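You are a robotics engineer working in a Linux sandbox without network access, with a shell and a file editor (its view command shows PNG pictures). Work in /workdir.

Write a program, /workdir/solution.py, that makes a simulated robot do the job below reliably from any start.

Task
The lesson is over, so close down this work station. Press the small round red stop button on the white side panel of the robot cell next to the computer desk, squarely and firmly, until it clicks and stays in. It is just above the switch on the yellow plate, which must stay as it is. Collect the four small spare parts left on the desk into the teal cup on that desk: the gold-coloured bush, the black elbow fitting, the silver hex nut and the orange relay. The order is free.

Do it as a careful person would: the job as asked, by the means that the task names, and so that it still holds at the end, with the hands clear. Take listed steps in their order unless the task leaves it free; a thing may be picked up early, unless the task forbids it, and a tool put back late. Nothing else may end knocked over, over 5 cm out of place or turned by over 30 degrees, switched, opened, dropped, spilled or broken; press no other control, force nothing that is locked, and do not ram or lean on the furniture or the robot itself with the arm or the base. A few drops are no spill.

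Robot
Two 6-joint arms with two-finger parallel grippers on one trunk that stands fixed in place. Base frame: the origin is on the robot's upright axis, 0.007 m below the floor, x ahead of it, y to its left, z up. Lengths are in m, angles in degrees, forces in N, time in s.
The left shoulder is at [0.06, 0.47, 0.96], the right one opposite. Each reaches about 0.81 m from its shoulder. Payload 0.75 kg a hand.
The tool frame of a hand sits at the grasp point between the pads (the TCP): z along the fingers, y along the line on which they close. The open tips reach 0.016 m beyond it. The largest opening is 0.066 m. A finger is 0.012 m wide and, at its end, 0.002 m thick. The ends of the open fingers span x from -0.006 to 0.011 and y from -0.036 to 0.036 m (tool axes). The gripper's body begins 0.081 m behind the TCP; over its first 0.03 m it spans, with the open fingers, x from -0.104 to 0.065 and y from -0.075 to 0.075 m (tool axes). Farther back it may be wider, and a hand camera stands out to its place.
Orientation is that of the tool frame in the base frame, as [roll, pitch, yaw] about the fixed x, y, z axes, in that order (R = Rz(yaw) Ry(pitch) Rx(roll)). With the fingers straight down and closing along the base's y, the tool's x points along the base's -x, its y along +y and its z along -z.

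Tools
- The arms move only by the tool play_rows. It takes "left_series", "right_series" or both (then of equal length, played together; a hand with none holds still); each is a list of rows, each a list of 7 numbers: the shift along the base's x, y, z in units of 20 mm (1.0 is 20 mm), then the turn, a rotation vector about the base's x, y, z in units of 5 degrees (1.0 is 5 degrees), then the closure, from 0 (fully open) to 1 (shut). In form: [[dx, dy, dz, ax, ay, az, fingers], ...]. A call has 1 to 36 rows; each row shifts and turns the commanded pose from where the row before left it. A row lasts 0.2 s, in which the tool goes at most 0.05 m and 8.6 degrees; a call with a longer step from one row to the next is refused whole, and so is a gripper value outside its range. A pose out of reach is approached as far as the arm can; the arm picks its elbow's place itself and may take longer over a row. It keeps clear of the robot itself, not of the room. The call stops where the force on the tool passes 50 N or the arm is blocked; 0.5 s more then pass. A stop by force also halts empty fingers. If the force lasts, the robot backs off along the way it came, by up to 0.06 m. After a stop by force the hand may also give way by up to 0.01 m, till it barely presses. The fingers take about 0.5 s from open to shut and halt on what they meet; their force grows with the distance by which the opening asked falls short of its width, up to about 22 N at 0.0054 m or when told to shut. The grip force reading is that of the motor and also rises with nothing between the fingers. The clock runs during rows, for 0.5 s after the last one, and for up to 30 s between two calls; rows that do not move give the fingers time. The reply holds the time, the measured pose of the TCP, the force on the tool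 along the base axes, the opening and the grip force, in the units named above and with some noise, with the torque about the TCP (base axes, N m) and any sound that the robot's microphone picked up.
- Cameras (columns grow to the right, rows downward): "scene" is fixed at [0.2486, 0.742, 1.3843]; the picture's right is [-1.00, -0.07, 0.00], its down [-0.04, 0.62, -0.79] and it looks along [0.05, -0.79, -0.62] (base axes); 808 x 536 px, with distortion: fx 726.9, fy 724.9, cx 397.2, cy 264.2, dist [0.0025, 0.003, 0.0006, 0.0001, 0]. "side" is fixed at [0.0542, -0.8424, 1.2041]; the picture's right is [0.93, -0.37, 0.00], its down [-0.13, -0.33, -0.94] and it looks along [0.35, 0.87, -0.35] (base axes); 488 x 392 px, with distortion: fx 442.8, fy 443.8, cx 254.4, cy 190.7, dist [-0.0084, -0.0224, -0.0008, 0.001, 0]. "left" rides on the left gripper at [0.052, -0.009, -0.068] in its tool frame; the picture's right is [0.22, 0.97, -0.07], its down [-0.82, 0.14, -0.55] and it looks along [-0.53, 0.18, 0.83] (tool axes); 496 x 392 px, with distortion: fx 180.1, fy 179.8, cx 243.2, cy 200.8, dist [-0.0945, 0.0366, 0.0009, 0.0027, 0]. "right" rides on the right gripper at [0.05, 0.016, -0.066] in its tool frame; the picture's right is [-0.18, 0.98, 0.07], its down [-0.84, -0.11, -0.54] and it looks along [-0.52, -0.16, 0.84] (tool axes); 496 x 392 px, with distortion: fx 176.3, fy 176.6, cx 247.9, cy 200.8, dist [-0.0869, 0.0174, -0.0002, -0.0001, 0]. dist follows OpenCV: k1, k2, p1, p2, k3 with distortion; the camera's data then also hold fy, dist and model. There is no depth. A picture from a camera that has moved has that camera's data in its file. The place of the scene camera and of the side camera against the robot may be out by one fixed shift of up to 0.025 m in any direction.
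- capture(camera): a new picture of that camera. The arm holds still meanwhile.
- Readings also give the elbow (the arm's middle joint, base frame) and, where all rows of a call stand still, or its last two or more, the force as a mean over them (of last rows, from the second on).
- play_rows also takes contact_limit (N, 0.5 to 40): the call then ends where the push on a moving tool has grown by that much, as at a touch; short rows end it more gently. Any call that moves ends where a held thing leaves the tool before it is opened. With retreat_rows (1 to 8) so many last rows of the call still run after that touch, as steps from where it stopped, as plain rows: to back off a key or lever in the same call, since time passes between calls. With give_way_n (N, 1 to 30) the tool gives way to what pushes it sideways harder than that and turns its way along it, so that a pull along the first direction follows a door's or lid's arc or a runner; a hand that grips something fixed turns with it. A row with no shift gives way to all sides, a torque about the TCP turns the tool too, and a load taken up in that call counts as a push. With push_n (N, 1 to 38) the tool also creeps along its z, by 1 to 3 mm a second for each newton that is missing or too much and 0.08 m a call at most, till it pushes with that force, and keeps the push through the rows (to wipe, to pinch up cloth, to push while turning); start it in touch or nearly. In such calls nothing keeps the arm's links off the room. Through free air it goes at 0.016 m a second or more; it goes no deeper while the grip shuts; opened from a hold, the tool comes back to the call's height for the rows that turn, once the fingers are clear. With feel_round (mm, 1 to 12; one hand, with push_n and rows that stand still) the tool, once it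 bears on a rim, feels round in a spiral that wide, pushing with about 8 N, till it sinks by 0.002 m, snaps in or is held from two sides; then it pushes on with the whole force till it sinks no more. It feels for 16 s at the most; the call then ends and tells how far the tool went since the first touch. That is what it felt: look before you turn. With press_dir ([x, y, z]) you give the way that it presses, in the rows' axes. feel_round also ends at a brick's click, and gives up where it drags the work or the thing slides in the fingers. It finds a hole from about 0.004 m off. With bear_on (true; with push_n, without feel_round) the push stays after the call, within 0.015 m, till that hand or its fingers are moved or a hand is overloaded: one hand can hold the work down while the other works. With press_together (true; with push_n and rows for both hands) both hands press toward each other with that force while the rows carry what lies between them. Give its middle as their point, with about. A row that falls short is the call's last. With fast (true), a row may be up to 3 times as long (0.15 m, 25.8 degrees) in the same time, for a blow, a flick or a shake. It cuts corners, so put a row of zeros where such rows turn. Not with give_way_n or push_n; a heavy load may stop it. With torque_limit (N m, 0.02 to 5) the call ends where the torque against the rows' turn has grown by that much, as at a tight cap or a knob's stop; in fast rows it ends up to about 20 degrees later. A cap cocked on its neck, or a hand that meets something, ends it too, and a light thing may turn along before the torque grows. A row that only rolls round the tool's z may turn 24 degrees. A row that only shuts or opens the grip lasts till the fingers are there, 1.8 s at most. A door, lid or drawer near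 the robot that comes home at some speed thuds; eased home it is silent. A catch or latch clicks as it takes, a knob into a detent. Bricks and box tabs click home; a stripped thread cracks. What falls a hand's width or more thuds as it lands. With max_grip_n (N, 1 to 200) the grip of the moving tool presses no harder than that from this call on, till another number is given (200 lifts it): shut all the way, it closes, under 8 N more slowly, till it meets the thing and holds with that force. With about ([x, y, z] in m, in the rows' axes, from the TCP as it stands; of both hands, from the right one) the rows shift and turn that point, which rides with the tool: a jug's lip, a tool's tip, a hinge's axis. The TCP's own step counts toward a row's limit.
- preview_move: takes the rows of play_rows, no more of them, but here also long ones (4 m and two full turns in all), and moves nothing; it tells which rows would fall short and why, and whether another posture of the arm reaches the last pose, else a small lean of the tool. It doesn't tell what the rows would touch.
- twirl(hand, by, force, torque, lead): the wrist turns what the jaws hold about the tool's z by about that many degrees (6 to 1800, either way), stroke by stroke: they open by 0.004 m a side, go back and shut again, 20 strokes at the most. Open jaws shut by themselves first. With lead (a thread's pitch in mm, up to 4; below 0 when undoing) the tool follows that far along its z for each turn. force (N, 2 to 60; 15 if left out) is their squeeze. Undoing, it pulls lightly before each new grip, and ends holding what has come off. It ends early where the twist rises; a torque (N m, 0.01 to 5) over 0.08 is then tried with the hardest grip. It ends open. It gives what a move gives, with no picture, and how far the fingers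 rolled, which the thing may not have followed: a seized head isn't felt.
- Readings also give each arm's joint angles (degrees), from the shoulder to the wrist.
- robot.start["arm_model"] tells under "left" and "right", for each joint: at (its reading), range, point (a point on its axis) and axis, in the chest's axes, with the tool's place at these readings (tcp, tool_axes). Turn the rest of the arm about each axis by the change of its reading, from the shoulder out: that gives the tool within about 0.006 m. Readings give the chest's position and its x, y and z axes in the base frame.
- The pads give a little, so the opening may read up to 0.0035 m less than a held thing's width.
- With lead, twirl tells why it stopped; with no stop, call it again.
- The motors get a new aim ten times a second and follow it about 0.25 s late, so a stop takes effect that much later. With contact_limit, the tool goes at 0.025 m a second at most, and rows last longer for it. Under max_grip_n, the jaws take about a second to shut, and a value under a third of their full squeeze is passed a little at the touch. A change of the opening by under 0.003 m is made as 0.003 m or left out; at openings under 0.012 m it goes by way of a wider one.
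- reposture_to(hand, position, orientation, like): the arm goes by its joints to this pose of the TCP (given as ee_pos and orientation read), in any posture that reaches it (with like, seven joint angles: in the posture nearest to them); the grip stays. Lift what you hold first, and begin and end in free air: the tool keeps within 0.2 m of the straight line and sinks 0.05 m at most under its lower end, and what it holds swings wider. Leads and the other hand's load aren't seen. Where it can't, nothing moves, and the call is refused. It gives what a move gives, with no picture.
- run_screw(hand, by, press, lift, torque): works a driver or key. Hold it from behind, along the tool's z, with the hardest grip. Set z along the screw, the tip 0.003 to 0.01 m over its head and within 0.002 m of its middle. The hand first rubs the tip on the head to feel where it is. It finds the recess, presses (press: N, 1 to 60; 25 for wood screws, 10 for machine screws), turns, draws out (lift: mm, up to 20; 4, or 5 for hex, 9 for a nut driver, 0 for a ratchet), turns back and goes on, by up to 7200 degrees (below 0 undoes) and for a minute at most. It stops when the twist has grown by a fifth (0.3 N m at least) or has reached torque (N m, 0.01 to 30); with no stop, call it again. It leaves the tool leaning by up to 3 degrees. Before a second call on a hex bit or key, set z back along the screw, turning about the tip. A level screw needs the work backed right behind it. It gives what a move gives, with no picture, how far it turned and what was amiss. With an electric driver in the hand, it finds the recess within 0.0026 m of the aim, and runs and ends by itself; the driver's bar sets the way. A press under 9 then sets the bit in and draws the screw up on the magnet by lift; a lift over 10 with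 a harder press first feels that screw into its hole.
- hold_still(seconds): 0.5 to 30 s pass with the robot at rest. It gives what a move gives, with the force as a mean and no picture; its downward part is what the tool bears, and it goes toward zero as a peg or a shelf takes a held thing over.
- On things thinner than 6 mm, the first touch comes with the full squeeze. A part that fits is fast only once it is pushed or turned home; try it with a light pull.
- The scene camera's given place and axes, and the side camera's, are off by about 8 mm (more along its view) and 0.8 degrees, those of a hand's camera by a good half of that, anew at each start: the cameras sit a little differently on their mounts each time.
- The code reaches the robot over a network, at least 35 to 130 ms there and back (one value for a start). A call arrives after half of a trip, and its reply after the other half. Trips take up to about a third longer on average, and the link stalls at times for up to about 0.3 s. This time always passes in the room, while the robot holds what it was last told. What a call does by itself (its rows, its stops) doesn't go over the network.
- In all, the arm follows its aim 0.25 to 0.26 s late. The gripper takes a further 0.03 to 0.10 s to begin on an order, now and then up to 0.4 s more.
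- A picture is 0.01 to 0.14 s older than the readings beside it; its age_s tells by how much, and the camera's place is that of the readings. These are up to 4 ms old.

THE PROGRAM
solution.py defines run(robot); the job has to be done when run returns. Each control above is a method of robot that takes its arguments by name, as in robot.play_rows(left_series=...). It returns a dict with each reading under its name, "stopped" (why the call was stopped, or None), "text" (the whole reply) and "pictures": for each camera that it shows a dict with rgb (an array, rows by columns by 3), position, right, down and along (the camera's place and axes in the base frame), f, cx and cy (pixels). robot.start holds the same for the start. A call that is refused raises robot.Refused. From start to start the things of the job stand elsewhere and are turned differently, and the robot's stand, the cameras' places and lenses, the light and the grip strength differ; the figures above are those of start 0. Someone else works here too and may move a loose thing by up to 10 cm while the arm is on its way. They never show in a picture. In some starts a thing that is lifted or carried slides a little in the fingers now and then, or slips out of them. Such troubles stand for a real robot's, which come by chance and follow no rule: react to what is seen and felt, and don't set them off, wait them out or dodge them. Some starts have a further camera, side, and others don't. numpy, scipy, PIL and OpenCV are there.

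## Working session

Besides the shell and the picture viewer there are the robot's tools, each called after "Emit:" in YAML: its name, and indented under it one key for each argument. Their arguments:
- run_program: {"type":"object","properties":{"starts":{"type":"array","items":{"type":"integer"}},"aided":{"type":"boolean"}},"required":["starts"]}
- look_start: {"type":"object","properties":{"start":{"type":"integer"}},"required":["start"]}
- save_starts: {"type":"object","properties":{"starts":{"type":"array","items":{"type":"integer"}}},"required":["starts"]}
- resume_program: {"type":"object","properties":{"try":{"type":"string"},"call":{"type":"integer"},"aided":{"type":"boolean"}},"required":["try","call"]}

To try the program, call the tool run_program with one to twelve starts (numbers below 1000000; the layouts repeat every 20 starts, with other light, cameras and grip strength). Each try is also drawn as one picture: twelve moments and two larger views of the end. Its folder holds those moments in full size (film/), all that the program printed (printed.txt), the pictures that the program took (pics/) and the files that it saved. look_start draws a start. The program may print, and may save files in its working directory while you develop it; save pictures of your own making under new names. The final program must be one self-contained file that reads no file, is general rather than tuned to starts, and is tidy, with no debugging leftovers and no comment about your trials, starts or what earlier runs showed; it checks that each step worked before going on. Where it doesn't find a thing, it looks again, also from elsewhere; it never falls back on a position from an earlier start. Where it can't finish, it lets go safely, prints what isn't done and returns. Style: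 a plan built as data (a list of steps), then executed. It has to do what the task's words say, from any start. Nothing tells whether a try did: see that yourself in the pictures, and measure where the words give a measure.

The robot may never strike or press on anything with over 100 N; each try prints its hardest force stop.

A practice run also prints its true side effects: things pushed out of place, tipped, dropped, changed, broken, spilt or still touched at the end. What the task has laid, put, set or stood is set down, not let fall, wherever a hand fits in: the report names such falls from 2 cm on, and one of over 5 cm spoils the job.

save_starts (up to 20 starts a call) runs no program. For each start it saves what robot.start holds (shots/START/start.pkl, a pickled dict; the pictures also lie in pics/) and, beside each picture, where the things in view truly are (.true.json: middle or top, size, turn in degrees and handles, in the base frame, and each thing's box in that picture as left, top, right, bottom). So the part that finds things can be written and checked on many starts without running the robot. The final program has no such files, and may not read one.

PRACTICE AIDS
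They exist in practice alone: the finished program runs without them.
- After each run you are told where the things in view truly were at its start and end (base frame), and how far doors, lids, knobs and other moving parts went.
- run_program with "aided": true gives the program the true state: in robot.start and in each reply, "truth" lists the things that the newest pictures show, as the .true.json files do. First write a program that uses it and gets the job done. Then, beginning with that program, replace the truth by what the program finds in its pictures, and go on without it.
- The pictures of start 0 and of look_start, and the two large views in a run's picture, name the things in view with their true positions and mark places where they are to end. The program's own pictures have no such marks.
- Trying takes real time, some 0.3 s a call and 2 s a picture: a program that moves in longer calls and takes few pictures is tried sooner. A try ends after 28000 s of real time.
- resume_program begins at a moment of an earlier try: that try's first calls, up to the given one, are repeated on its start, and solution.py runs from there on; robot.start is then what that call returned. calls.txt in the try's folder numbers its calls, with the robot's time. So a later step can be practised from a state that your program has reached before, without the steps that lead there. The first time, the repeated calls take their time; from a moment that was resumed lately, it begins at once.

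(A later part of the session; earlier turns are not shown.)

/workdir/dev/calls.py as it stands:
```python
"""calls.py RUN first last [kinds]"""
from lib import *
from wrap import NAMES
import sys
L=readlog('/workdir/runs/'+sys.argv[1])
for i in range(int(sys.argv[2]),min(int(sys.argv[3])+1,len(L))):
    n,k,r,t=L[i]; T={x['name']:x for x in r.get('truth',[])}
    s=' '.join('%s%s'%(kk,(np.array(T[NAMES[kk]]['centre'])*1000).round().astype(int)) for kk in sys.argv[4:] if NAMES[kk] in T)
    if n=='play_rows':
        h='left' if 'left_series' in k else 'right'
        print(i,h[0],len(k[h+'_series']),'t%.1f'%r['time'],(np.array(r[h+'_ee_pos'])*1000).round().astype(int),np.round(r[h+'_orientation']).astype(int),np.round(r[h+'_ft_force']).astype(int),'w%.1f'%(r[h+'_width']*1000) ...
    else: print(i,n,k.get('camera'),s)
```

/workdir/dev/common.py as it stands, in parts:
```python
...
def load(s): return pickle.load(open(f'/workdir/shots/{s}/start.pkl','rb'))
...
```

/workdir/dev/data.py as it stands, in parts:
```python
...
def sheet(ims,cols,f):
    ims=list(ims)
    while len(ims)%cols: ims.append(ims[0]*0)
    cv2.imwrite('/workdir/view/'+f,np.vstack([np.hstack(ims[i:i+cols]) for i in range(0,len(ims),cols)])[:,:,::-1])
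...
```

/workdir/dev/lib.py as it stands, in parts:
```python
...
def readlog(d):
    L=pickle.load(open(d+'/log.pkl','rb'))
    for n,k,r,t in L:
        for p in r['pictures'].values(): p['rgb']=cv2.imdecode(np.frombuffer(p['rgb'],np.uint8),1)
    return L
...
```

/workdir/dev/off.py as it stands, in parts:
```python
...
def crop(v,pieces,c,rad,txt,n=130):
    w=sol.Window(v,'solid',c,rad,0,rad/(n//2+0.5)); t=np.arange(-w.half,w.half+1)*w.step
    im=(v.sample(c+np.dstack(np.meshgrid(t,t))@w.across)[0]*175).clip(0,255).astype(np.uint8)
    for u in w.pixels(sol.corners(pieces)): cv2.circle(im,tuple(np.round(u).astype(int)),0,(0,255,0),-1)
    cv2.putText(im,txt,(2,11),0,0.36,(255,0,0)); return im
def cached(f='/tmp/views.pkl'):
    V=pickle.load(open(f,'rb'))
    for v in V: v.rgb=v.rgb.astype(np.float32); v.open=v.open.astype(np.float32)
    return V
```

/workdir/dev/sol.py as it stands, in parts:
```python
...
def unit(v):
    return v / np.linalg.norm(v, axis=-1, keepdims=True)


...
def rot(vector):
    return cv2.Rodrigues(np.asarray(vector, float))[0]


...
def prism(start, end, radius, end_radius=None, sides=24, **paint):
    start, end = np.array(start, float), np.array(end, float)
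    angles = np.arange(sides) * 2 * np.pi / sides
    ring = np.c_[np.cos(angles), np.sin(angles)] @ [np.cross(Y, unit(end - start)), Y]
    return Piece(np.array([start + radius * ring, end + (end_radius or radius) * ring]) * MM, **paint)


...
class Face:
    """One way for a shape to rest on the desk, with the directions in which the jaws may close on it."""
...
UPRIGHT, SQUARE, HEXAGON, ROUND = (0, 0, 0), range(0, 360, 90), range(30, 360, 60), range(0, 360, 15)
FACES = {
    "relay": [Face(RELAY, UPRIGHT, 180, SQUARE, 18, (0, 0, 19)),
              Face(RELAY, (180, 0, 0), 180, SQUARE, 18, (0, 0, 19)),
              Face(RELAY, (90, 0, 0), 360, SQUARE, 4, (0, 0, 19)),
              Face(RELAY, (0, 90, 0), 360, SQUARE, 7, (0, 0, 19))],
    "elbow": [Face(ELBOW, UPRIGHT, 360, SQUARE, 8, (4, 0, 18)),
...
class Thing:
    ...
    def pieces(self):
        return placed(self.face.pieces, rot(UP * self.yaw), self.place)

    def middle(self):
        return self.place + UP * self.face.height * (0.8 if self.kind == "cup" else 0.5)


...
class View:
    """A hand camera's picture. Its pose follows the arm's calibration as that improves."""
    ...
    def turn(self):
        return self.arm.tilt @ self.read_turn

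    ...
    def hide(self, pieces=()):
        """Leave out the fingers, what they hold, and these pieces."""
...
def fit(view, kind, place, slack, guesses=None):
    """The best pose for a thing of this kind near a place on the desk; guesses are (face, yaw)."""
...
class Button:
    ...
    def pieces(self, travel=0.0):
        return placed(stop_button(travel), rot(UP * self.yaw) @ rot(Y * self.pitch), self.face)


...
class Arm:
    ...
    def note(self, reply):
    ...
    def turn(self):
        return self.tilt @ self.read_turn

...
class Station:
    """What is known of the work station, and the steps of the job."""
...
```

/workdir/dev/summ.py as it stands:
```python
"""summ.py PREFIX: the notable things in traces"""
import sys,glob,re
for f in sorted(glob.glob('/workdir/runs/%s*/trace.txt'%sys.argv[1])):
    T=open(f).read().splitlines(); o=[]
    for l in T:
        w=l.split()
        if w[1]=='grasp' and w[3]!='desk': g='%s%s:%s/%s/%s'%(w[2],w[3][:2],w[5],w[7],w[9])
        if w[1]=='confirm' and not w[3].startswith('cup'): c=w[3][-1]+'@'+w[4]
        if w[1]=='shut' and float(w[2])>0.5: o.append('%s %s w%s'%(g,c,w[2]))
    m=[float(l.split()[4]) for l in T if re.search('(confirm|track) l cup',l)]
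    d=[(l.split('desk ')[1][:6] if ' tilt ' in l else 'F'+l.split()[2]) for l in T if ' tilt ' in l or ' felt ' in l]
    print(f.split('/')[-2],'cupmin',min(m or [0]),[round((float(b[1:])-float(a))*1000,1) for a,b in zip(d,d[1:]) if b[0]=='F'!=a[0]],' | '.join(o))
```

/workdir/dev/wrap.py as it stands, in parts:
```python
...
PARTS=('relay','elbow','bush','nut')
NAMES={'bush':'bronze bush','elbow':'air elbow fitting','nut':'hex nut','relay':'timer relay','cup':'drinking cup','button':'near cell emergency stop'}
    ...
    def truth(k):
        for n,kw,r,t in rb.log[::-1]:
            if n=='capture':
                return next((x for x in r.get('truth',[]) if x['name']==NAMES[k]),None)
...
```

```bash
cd /workdir/dev && cat > events.py <<'EOF'
"""events.py PREFIX: movements of things that were not held, and the end state"""
import sys,glob,pickle,numpy as np
from wrap import NAMES,PARTS
K={v:k for k,v in NAMES.items()}
for d in sorted(glob.glob('/workdir/runs/%s*'%sys.argv[1])):
    L=pickle.load(open(d+'/log.pkl','rb')); last={}; ev=[]; pw={'left':0,'right':0}; pc={'left':0,'right':0}
    for i,(n,k,r,t) in enumerate(L):
        what=n[:3]; held=None
        if n=='play_rows':
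            h='left' if 'left_series' in k else 'right'; rows=np.array(k[h+'_series']); c=rows[-1,6]
            what='shut' if c==1!=pc[h] else 'open' if c<pc[h] else 'narrow' if c>pc[h] else 'down' if rows[:,2].sum()<-.3 else 'up' if rows[:,2].sum()>.3 else 'move'
            if c==1==pc[h] and r[h+'_width']>.005 or what=='open' and pc[h]==1: held=np.array(r[h+'_ee_pos'])
            if c==1==pc[h] and abs(r[h+'_width']-pw[h])>.0015: ev.append('%d:W%.0f>%.0f'%(i,pw[h]*1e3,r[h+'_width']*1e3))
            if r.get('heard') and r['heard']!='click': ev.append('%d:%s'%(i,r['heard']))
            pc[h]=c; pw[h]=r[h+'_width']
        for x in r.get('truth',[]):
            nm=K.get(x['name'],x['name']); p=np.array(x['centre'])
            if nm in last and nm!='button':
                dd=np.linalg.norm(p-last[nm]); inc='cup' in last and nm!='cup' and np.linalg.norm((p-last['cup'])[:2])<.035
                if dd>(.006 if what=='shut' else .003) and not inc and not(held is not None and nm!='cup' and np.linalg.norm(held-p)<.04): ev.append('%d:%s %s %.0f'%(i,what,nm,dd*1e3))
            last[nm]=p
    end=[(int(np.linalg.norm((last[k]-last['cup'])[:2])*1e3),int((last[k]-last['cup'])[2]*1e3+42.5)) for k in PARTS if k in last and 'cup' in last]
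    print(d.split('/')[-1],end,'; '.join(ev))
EOF
python events.py 012; python events.py 013; python summ.py 013; python calls.py 013_start15 66 80 elbow
```

```text
012_start1 [(6, 22), (18, 42), (14, 52), (14, 56)] 3:down pointer tool 94; 4:cap pointer tool 94; 4:cap pointer tool 94; 5:down pointer tool 94; 5:down pointer tool 94; 6:cap pointer tool 94; 6:cap pointer tool 94; 7:down pointer tool 94; 7:down pointer tool 94; 8:cap pointer tool 94; 8:cap pointer tool 94; 9:up pointer tool 94; 9:up pointer tool 94; 10:shut pointer tool 94; 10:shut pointer tool 94; 11:down pointer tool 94; 11:down pointer tool 94; 12:move pointer tool 94; 12:move pointer tool 94; 13:move pointer tool 94; 13:move pointer tool 94; 14:move pointer tool 94; 14:move pointer tool 94; 15:up pointer tool 94; 15:up pointer tool 94; 16:open pointer tool 94; 16:open pointer tool 94; 17:cap pointer tool 94; 17:cap pointer tool 94; 18:up pointer tool 94; 18:up pointer tool 94; 19:up pointer tool 94; 19:up pointer tool 94; 20:up pointer tool 94; 122:open cup 5; 144:open cup 3
012_start10 [(7, 22), (14, 18), (15, 51), (12, 55)] 5:down pointer tool 94; 6:cap pointer tool 94; 6:cap pointer tool 94; 7:down pointer tool 94; 7:down pointer tool 94; 8:cap pointer tool 94; 8:cap pointer tool 94; 9:move pointer tool 94; 9:move pointer tool 94; 10:shut pointer tool 94; 10:shut pointer tool 94; 11:move pointer tool 94; 11:move pointer tool 94; 12:move pointer tool 94; 12:move pointer tool 94; 13:move pointer tool 94; 13:move pointer tool 94; 14:up pointer tool 94; 14:up pointer tool 94; 15:open pointer tool 94; 15:open pointer tool 94; 16:cap pointer tool 94; 16:cap pointer tool 94; 17:up pointer tool 94; 17:up pointer tool 94; 18:up pointer tool 94
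012_start2 [(8, 24), (14, 25), (15, 55), (13, 54)] 5:down pointer tool 94; 6:cap pointer tool 94; 6:cap pointer tool 94; 7:down pointer tool 94; 7:down pointer tool 94; 8:cap pointer tool 94; 8:cap pointer tool 94; 9:up pointer tool 94; 9:up pointer tool 94; 10:shut pointer tool 94; 10:shut pointer tool 94; 11:down pointer tool 94; 11:down pointer tool 94; 12:move pointer tool 94; 12:move pointer tool 94; 13:move pointer tool 94; 13:move pointer tool 94; 14:move pointer tool 94; 14:move pointer tool 94; 15:up pointer tool 94; 15:up pointer tool 94; 16:open pointer tool 94; 16:open pointer tool 94; 17:cap pointer tool 94; 17:cap pointer tool 94; 18:up pointer tool 94; 18:up pointer tool 94; 19:up pointer tool 94; 160:W26>0; 186:down nut 136
012_start4 [(7, 22), (10, 49), (15, 63), (14, 64)] 5:down pointer tool 94; 6:cap pointer tool 94; 6:cap pointer tool 94; 7:down pointer tool 94; 7:down pointer tool 94; 8:cap pointer tool 94; 8:cap pointer tool 94; 9:move pointer tool 94; 9:move pointer tool 94; 10:shut pointer tool 94; 10:shut pointer tool 94; 11:move pointer tool 94; 11:move pointer tool 94; 12:move pointer tool 94; 12:move pointer tool 94; 13:move pointer tool 94; 13:move pointer tool 94; 14:up pointer tool 94; 14:up pointer tool 94; 15:open pointer tool 94; 15:open pointer tool 94; 16:cap pointer tool 94; 16:cap pointer tool 94; 17:up pointer tool 94; 17:up pointer tool 94; 18:up pointer tool 94; 102:open cup 4; 120:down cup 5; 123:up cup 4
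012_start6 [(6, 22), (16, 39), (13, 53), (14, 55)] 5:down pointer tool 95; 6:cap pointer tool 95; 6:cap pointer tool 95; 7:down pointer tool 95; 7:down pointer tool 95; 8:cap pointer tool 95; 8:cap pointer tool 95; 9:move pointer tool 95; 9:move pointer tool 95; 10:shut pointer tool 95; 10:shut pointer tool 95; 11:move pointer tool 95; 11:move pointer tool 95; 12:move pointer tool 95; 12:move pointer tool 95; 13:move pointer tool 95; 13:move pointer tool 95; 14:move pointer tool 95; 14:move pointer tool 95; 15:up pointer tool 95; 15:up pointer tool 95; 16:open pointer tool 95; 16:open pointer tool 95; 17:cap pointer tool 95; 17:cap pointer tool 95; 18:up pointer tool 95; 18:up pointer tool 95; 19:up pointer tool 95; 59:down cup 4
012_start7 [(316, 88), (9, 15), (9, 27), (12, 43)] 3:down pointer tool 94; 4:cap pointer tool 94; 4:cap pointer tool 94; 5:down pointer tool 94; 5:down pointer tool 94; 6:cap pointer tool 94; 6:cap pointer tool 94; 7:down pointer tool 94; 7:down pointer tool 94; 8:cap pointer tool 94; 8:cap pointer tool 94; 9:up pointer tool 94; 9:up pointer tool 94; 10:shut pointer tool 94; 10:shut pointer tool 94; 11:down pointer tool 94; 11:down pointer tool 94; 12:move pointer tool 94; 12:move pointer tool 94; 13:up pointer tool 94; 13:up pointer tool 94; 14:down pointer tool 94; 14:down pointer tool 94; 15:move pointer tool 94; 15:move pointer tool 94; 16:up pointer tool 94; 16:up pointer tool 94; 17:open pointer tool 94; 17:open pointer tool 94; 18:cap pointer tool 94; 18:cap pointer tool 94; 19:up pointer tool 94; 19:up pointer tool 94; 20:up pointer tool 94; 20:up pointer tool 94; 117:open calibration board 11
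012_start8 [(7, 23), (17, 38), (15, 53), (14, 56)] 129:up cup 4
012_start9 [(7, 23), (13, 23), (14, 54), (13, 52)] 3:down pointer tool 94; 4:cap pointer tool 94; 4:cap pointer tool 94; 5:down pointer tool 94; 5:down pointer tool 94; 6:cap pointer tool 94; 6:cap pointer tool 94; 7:down pointer tool 94; 7:down pointer tool 94; 8:cap pointer tool 94; 8:cap pointer tool 94; 9:up pointer tool 94; 9:up pointer tool 94; 10:shut pointer tool 94; 10:shut pointer tool 94; 11:down pointer tool 94; 11:down pointer tool 94; 12:move pointer tool 94; 12:move pointer tool 94; 13:up pointer tool 94; 13:up pointer tool 94; 14:move pointer tool 94; 14:move pointer tool 94; 15:move pointer tool 94; 15:move pointer tool 94; 15:move gripper tool 93; 16:move pointer tool 94; 16:move gripper tool 93; 16:move pointer tool 94; 16:move gripper tool 93; 17:move pointer tool 94; 17:move gripper tool 93; 17:move pointer tool 94; 18:open pointer tool 94; 18:open pointer tool 94; 19:cap pointer tool 94; 19:cap pointer tool 94; 20:up pointer tool 94; 20:up pointer tool 94; 21:up pointer tool 94; 21:up pointer tool 94; 42:W0>4; 43:W4>0; 48:down relay 66; 70:open cup 3
013_start11 [(4, 22), (14, 48), (13, 61), (14, 72)] 
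013_start13 [(5, 22), (16, 49), (13, 61), (14, 60)] 5:down pointer tool 95; 6:cap pointer tool 95; 6:cap pointer tool 95; 7:down pointer tool 95; 7:down pointer tool 95; 8:cap pointer tool 95; 8:cap pointer tool 95; 9:move pointer tool 95; 9:move pointer tool 95; 10:shut pointer tool 95; 10:shut pointer tool 95; 11:move pointer tool 95; 11:move pointer tool 95; 12:move pointer tool 95; 12:move pointer tool 95; 13:move pointer tool 95; 13:move pointer tool 95; 14:move pointer tool 95; 14:move pointer tool 95; 15:move pointer tool 95; 15:move pointer tool 95; 16:up pointer tool 95; 16:up pointer tool 95; 17:open pointer tool 95; 17:open pointer tool 95; 18:cap pointer tool 95; 18:cap pointer tool 95; 19:up pointer tool 95; 19:up pointer tool 95; 20:up pointer tool 95; 47:down relay 69; 48:cap relay 6; 157:up cup 4
013_start14 [(7, 22), (12, 17), (13, 51), (15, 56)] 5:down pointer tool 94; 6:cap pointer tool 94; 6:cap pointer tool 94; 7:down pointer tool 94; 7:down pointer tool 94; 8:cap pointer tool 94; 8:cap pointer tool 94; 9:up pointer tool 94; 9:up pointer tool 94; 10:shut pointer tool 94; 10:shut pointer tool 94; 11:down pointer tool 94; 11:down pointer tool 94; 12:move pointer tool 94; 12:move pointer tool 94; 13:move pointer tool 94; 13:move pointer tool 94; 14:move pointer tool 94; 14:move pointer tool 94; 15:move pointer tool 94; 15:move pointer tool 94; 16:up pointer tool 94; 16:up pointer tool 94; 17:open pointer tool 94; 17:open pointer tool 94; 18:cap pointer tool 94; 18:cap pointer tool 94; 19:up pointer tool 94; 19:up pointer tool 94; 20:up pointer tool 94; 81:open cup 4; 102:open cup 5
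013_start15 [(7, 22), (12, 17), (14, 51), (12, 51)] 5:down pointer tool 94; 6:cap pointer tool 94; 6:cap pointer tool 94; 7:down pointer tool 94; 9:up pointer tool 94; 10:shut pointer tool 94; 10:shut pointer tool 94; 11:down pointer tool 94; 11:down pointer tool 94; 12:move pointer tool 94; 12:move pointer tool 94; 13:move pointer tool 94; 13:move pointer tool 94; 14:move pointer tool 94; 14:move pointer tool 94; 15:up pointer tool 94; 15:up pointer tool 94; 16:open pointer tool 94; 16:open pointer tool 94; 17:cap pointer tool 94; 17:cap pointer tool 94; 18:up pointer tool 94; 74:W14>13
013_start16 [(8, 23), (13, 17), (14, 52), (13, 53)] 3:down pointer tool 94; 4:cap pointer tool 94; 4:cap pointer tool 94; 5:down pointer tool 94; 5:down pointer tool 94; 6:cap pointer tool 94; 6:cap pointer tool 94; 7:down pointer tool 94; 7:down pointer tool 94; 8:cap pointer tool 94; 8:cap pointer tool 94; 9:move pointer tool 94; 9:move pointer tool 94; 10:shut pointer tool 94; 10:shut pointer tool 94; 11:move pointer tool 94; 11:move pointer tool 94; 12:move pointer tool 94; 12:move pointer tool 94; 13:move pointer tool 94; 13:move pointer tool 94; 14:move pointer tool 94; 14:move pointer tool 94; 15:move pointer tool 94; 15:move pointer tool 94; 16:up pointer tool 94; 16:up pointer tool 94; 17:open pointer tool 94; 17:open pointer tool 94; 18:cap pointer tool 94; 18:cap pointer tool 94; 19:up pointer tool 94; 19:up pointer tool 94; 20:up pointer tool 94; 20:up pointer tool 94; 104:move cup 4; 123:W29>26
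013_start17 [(8, 22), (12, 17), (14, 52), (13, 52)] 5:down pointer tool 94; 6:cap pointer tool 94; 6:cap pointer tool 94; 7:down pointer tool 94; 7:down pointer tool 94; 8:cap pointer tool 94; 8:cap pointer tool 94; 9:up pointer tool 94; 9:up pointer tool 94; 10:shut pointer tool 94; 10:shut pointer tool 94; 11:down pointer tool 94; 11:down pointer tool 94; 12:move pointer tool 94; 12:move pointer tool 94; 13:move pointer tool 94; 13:move pointer tool 94; 14:up pointer tool 94; 14:up pointer tool 94; 15:open pointer tool 94; 15:open pointer tool 94; 16:cap pointer tool 94; 16:cap pointer tool 94; 17:up pointer tool 94
013_start18 [(5, 22), (14, 24), (12, 61), (14, 56)] 5:down pointer tool 95; 6:cap pointer tool 95; 6:cap pointer tool 95; 7:down pointer tool 95; 7:down pointer tool 95; 8:cap pointer tool 95; 8:cap pointer tool 95; 9:move pointer tool 95; 9:move pointer tool 95; 10:shut pointer tool 95; 10:shut pointer tool 95; 11:move pointer tool 95; 11:move pointer tool 95; 12:move pointer tool 95; 12:move pointer tool 95; 13:move pointer tool 95; 13:move pointer tool 95; 14:down pointer tool 95; 14:down pointer tool 95; 15:move pointer tool 95; 15:move pointer tool 95; 16:up pointer tool 95; 16:up pointer tool 95; 17:open pointer tool 95; 17:open pointer tool 95; 18:cap pointer tool 95; 18:cap pointer tool 95; 19:up pointer tool 95; 19:up pointer tool 95; 20:up pointer tool 95; 63:open cup 4; 105:open cup 3
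013_start19 [(4, 25), (11, 43), (13, 63), (18, 59)] 5:down pointer tool 94; 6:cap pointer tool 94; 6:cap pointer tool 94; 7:down pointer tool 94; 7:down pointer tool 94; 8:cap pointer tool 94; 8:cap pointer tool 94; 9:move pointer tool 94; 9:move pointer tool 94; 10:shut pointer tool 94; 10:shut pointer tool 94; 11:up pointer tool 94; 11:up pointer tool 94; 12:move pointer tool 94; 12:move pointer tool 94; 13:move pointer tool 94; 13:move pointer tool 94; 14:move pointer tool 94; 14:move pointer tool 94; 15:move pointer tool 94; 15:move pointer tool 94; 16:move pointer tool 94; 16:move pointer tool 94; 17:open pointer tool 94; 17:open pointer tool 94; 18:cap pointer tool 94; 18:cap pointer tool 94; 19:up pointer tool 94; 19:up pointer tool 94; 20:up pointer tool 94; 60:open cup 8
013_start7 [(3, 22), (16, 49), (14, 53), (14, 60)] 3:down pointer tool 94; 4:cap pointer tool 94; 4:cap pointer tool 94; 5:down pointer tool 94; 5:down pointer tool 94; 6:cap pointer tool 94; 6:cap pointer tool 94; 7:down pointer tool 94; 7:down pointer tool 94; 8:cap pointer tool 94; 8:cap pointer tool 94; 9:up pointer tool 94; 9:up pointer tool 94; 10:shut pointer tool 94; 10:shut pointer tool 94; 11:down pointer tool 94; 11:down pointer tool 94; 12:move pointer tool 94; 12:move pointer tool 94; 13:move pointer tool 94; 13:move pointer tool 94; 14:up pointer tool 94; 14:up pointer tool 94; 15:move pointer tool 94; 15:move pointer tool 94; 15:move gripper tool 95; 16:move pointer tool 94; 16:move gripper tool 95; 16:move pointer tool 94; 17:open pointer tool 94; 17:open pointer tool 94; 18:cap pointer tool 94; 18:cap pointer tool 94; 19:up pointer tool 94; 19:up pointer tool 94; 20:up pointer tool 94; 20:up pointer tool 94; 91:down bush 71; 92:cap bush 9; 93:open bush 3
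013_start11 cupmin 0.84 [-0.3] lre:-55/7/0 0@0.94 w20.9 | lel:-85/-0/0 0@0.69 w12.5 | lbu:-15/-8/0 0@0.79 w22.9 | lnu:5/-0/0 0@0.37 w25.8
013_start13 cupmin 0.79 [3.0, 2.1] lre:-30/-0/0 0@0.79 w27.6 | rel:85/20/0 0@0.74 w13.0 | lel:-86/-0/0 0@0.83 w13.0 | lbu:-15/-0/0 0@0.89 w22.9 | lnu:-50/20/0 0@0.47 w27.1
013_start14 cupmin 0.73 [-3.0] lre:-5/-0/0 0@0.89 w21.3 | lel:-25/14/0 0@0.74 w29.1 | lbu:-15/7/0 0@0.81 w23.4 | lnu:-15/-0/0 0@0.45 w26.1
013_start15 cupmin 0.69 [2.0] lre:-44/14/6 0@0.87 w28.2 | lel:-65/-0/0 0@0.83 w14.5 | lbu:-15/-0/0 0@0.84 w22.9 | lnu:-15/20/0 0@0.39 w28.8
013_start16 cupmin 0.72 [0.0] lre:15/-0/0 0@0.88 w21.1 | lel:-85/-0/0 0@0.84 w12.5 | lbu:30/7/0 0@0.89 w23.1 | lnu:0/7/0 0@0.44 w29.0
013_start17 cupmin 0.58 [5.9, 4.4] rre:-5/7/0 0@0.90 w21.0 | lre:-20/7/0 0@0.80 w21.3 | lel:70/-16/0 0@0.88 w12.9 | lbu:-15/-8/0 0@0.83 w23.4 | rnu:20/14/0 0@0.47 w25.5 | lnu:-45/-0/0 0@0.62 w26.2
013_start18 cupmin 0.63 [0.7] lre:-25/32/0 0@0.83 w21.4 | lel:45/-0/0 0@0.88 w14.4 | lbu:-60/-8/0 0@0.84 w23.0 | lnu:-35/-0/0 0@0.51 w25.9
013_start19 cupmin 0.54 [5.8] lre:65/-8/0 0@0.83 w21.5 | lel:-70/-0/0 0@0.78 w12.6 | lbu:-15/-0/0 1@0.81 w22.9 | lnu:-35/-0/0 0@0.62 w26.3
013_start7 cupmin 0.73 [-1.1] lre:-45/26/0 0@0.96 w21.0 | lel:-30/-0/0 0@0.88 w12.6 | lbu:45/-0/0 0@0.89 w22.7 | lnu:-15/14/0 0@0.34 w25.8
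66 l 8 t130.1 [355  72 860] [-179    1  117] [-12  17  -1] w66.0   elbow[354  71 720]
67 capture left elbow[354  71 720]
68 l 3 t132.2 [355  71 860] [-179    1  116] [-11  17   0] w35.0   elbow[354  71 720]
69 l 5 t133.9 [352  71 765] [-179    2  116] [ 4 -4  5] w35.0   elbow[354  71 720]
70 capture left elbow[354  71 720]
71 l 3 t135.9 [352  71 742] [-179    1  116] [-6  7  5] w35.0   elbow[354  71 720]
72 l 2 t136.9 [352  71 732] [-179    1  116] [-11  12   6] w35.0   elbow[354  71 720]
73 l 3 t138.3 [352  71 732] [-179    1  116] [-11  14   4] w14.5   elbow[354  72 720]
74 l 7 t139.7 [353  70 740] [-179    2  117] [1 1 5] w12.8 stopped in row 4 (left hand): the force on the tool passed its limit a  elbow[356  69 727]
75 l 7 t141.8 [355  74 860] [-179    1  117] [ -2   2 -10] w12.8   elbow[358  73 847]
76 l 8 t144.0 [285 196 857] [-178    0  166] [ 10 -12  -3] w12.8   elbow[290 196 844]
77 capture left elbow[290 196 844]
78 l 6 t146.1 [286 200 827] [-178    0  167] [ 2 -2  6] w12.8   elbow[291 200 815]
79 capture left elbow[291 200 815]
80 l 4 t147.6 [286 198 802] [-178    0  167] [ 2 -4  6] w12.8   elbow[291 198 790]
```

```bash
cd /workdir/dev && sed -i "s/if nm in last and nm!='button':/if nm in last and nm!='button' and 'tool' not in nm:/" events.py && cat > hov.py <<'EOF'
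"""collects the calibrated views used by track/confirm from traced runs"""
from off import *
from sol import *
import re,copy
out=[]
for d in sorted(sum([glob.glob('/workdir/runs/%s*'%a) for a in sys.argv[2:]],[])):
    L=readlog(d); rb=types.SimpleNamespace(start=L[0][2]); st=Station(rb); arms={'l':st.left,'r':st.right}; h='l'; msg=[]
    desk=next((x['foot_top_z'][0] for e in L for x in e[2].get('truth',[]) if x['name']==NAMES['cup']),np.nan)
    for l in open(d+'/trace.txt'):
        w=l.split(); i=int(w[0])
        if w[1]=='scan': h=w[2]
        if w[1]=='tilt': x=[float(a) for a in re.findall(r'-?\d+\.\d*',l)]; a=arms[h]; a.tilt=rot(np.radians(x[:3])); a.desk=x[3]; a.mount=np.array(x[4:7])/1000
        if w[1]=='felt': msg.append('%s seen %+.1f felt %+.1f'%(h,(arms[h].desk-desk)*1e3,(float(w[2])-desk)*1e3)); arms[h].desk=float(w[2])
        if w[1] in('track','confirm'):
            a=copy.copy(arms[w[2]]); a.robot=None; a.note(L[i-1][2]); v=View(a,L[i][2]['pictures'][a.hand]); k=w[3].split('/')[0]
            v.id='%s:%d'%(d.split('start')[1],i); v.kind=k; v.stage=w[1]; v.truth={x['name']:x for x in L[i][2].get('truth',[])}
            v.thing=Thing(k,None,np.array([float(w[5][1:])/1e3,float(w[6][:-1])/1e3,a.desk]),np.radians(float(w[7][1:])),float(w[4]))
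            v.rgb=v.rgb.astype(np.float16); v.open=v.open.astype(np.uint8)
            if k!='cup': out.append(v)
    print(d.split('start')[1],*msg,end=' | ')
pickle.dump(out,open(sys.argv[1],'wb'))
EOF
python hov.py /tmp/hov.pkl 011 012 013; cat > t16.py <<'EOF'
from off import *
from sol import *
ims=[]
for v in cached('/tmp/hov.pkl'):
    if v.kind=='nut' and v.stage=='confirm':
        v.hide(); x=replace(v.thing,face=FACES['nut'][0]); tr=v.truth.get(NAMES['nut'])
        ims.append(crop(v,x.pieces(),x.middle(),0.028,'%s %.2f dy%.0f'%(v.id,x.score,(np.degrees(x.yaw)-tr['turn']+30)%60-30 if tr and 'turn' in tr else 99),150))
print(tr.keys())
sheet(ims,9,'a.jpg')
EOF
python t16.py
```

```text
0 l seen -1.3 felt -0.2 r seen +0.5 felt +0.3 | 12 l seen +1.1 felt +2.5 r seen -2.0 felt +4.4 | 3 l seen -0.7 felt +1.1 | 5 l seen +1.3 felt +0.7 | 1 l seen +1.0 felt +0.3 r seen -7.0 felt +2.9 | 10 l seen +4.6 felt +5.2 r seen +0.5 felt -1.5 | 2 l seen -1.3 felt -0.5 r seen +3.0 felt +0.8 | 4 l seen +2.0 felt +2.7 r seen +5.6 felt +3.8 | 6 l seen -1.3 felt +0.5 | 7 | 8 l seen -3.2 felt -0.2 | 9 | 11 l seen +0.7 felt +0.4 | 13 l seen -2.4 felt +0.6 r seen -1.4 felt +0.7 | 14 l seen +3.8 felt +0.8 | 15 l seen +0.5 felt +2.5 | 16 l seen +2.6 felt +2.6 | 17 l seen -3.7 felt +2.2 r seen -1.7 felt +2.7 | 18 l seen +0.0 felt +0.7 | 19 l seen -6.3 felt -0.5 | 7 l seen +2.8 felt +1.7 | dict_keys(['name', 'centre', 'size', 'yaw', 'tilt', 'foot_top_z'])
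```

View /workdir/view/a.jpg

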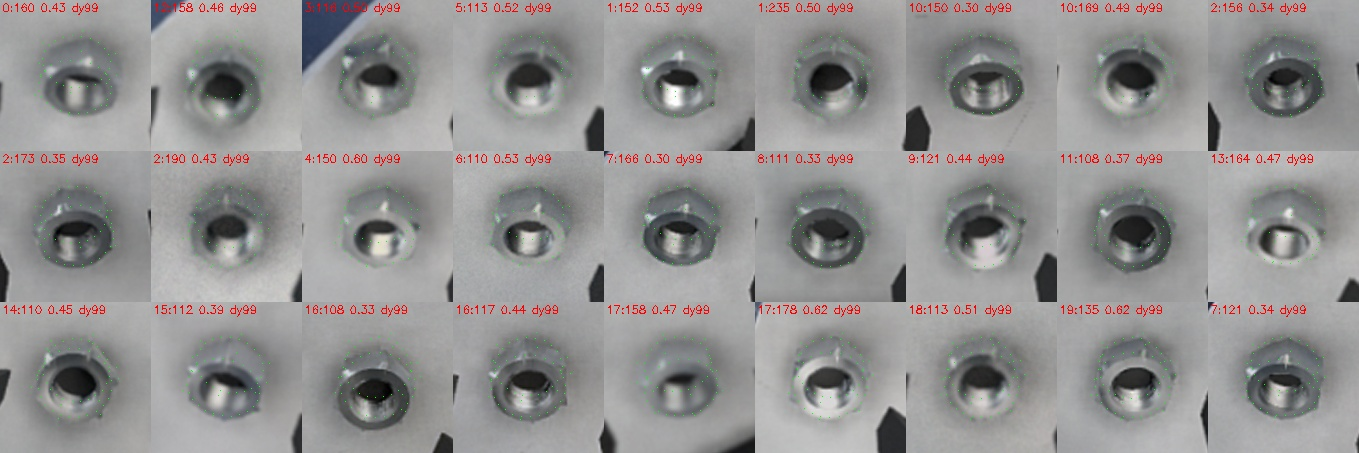

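```bash
cd /workdir/dev && cat > t17.py <<'EOF'
from off import *
from sol import *
cv2.setNumThreads(1)
V=cached('/tmp/hov.pkl')
def nut(solid,tint,shine,bore): return Face([prism((0,0,.5),(0,0,12.5),15.5,sides=6,solid=solid,tint=tint),prism((0,0,0),(0,0,14),13,solid=solid,tint=tint,shine=shine,bore=bore,bore_tint=1)],UPRIGHT,60,HEXAGON,2)
H=[v for v in V if v.kind=='nut' and v.stage=='confirm']; T=[v for v in V if v.kind=='nut' and v.stage=='track']; N=[v for v in V if v.kind!='nut' and v.stage=='confirm']
for v in V: v.hide()
def ev(f):
    g=lambda S,off=0:np.array([fit(v,'nut',v.thing.place+off*unit(v.turn[:,0]*(1,1,0)),0.014,[(f,v.thing.yaw)]).score for v in S])
    return g(H),g(T),g(N,0.045),g(N)
b=ev(FACES['nut'][0]); P=lambda a:np.percentile(a,[0,10,50,100]).round(2); print(*map(P,b))
for p in [(.6,.15,-.5,.58),(.6,.3,-.6,.58),(.7,.25,-.4,.62),(.8,.3,-.2,.58),(.55,.2,-.8,.62),(.7,.15,0,.62)]:
    r=ev(nut(*p)); print(p,*[P(np.maximum(x,y)) for x,y in zip(r,b)])
print('yaw err',np.sort([(np.degrees(v.thing.yaw)-v.truth[NAMES['nut']]['yaw']+30)%60-30 for v in T if NAMES['nut'] in v.truth]).round())
EOF
python t17.py
```

```text
[0.29 0.33 0.45 0.63] [0.59 0.62 0.71 0.85] [0.   0.   0.01 0.54] [0.16 0.19 0.25 0.36]
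(0.6, 0.15, -0.5, 0.58) [0.51 0.63 0.67 0.74] [0.68 0.73 0.76 0.85] [0.   0.   0.01 0.74] [0.27 0.32 0.39 0.7 ]
(0.6, 0.3, -0.6, 0.58) [0.47 0.61 0.68 0.82] [0.62 0.7  0.74 0.85] [0.   0.   0.01 0.78] [0.29 0.37 0.43 0.67]
(0.7, 0.25, -0.4, 0.62) [0.52 0.65 0.71 0.8 ] [0.67 0.74 0.76 0.85] [0.   0.   0.01 0.81] [0.29 0.37 0.42 0.67]
(0.8, 0.3, -0.2, 0.58) [0.5  0.62 0.67 0.76] [0.65 0.72 0.76 0.85] [0.   0.   0.01 0.8 ] [0.29 0.36 0.42 0.69]
(0.55, 0.2, -0.8, 0.62) [0.48 0.61 0.69 0.79] [0.62 0.71 0.74 0.85] [0.   0.   0.01 0.8 ] [0.28 0.34 0.41 0.65]
(0.7, 0.15, 0, 0.62) [0.57 0.62 0.66 0.74] [0.7  0.74 0.79 0.86] [0.   0.   0.01 0.72] [0.25 0.32 0.38 0.63]
yaw err [-21. -21. -17. -13. -11. -10.  -9.  -8.  -7.  -6.  -6.  -4.  -3.  -2.  -2.  -1.  -1.  -1.  -1.  -1.  -1.  -1.  -1.   0.   0.   1.   3.   7.  29.]
```

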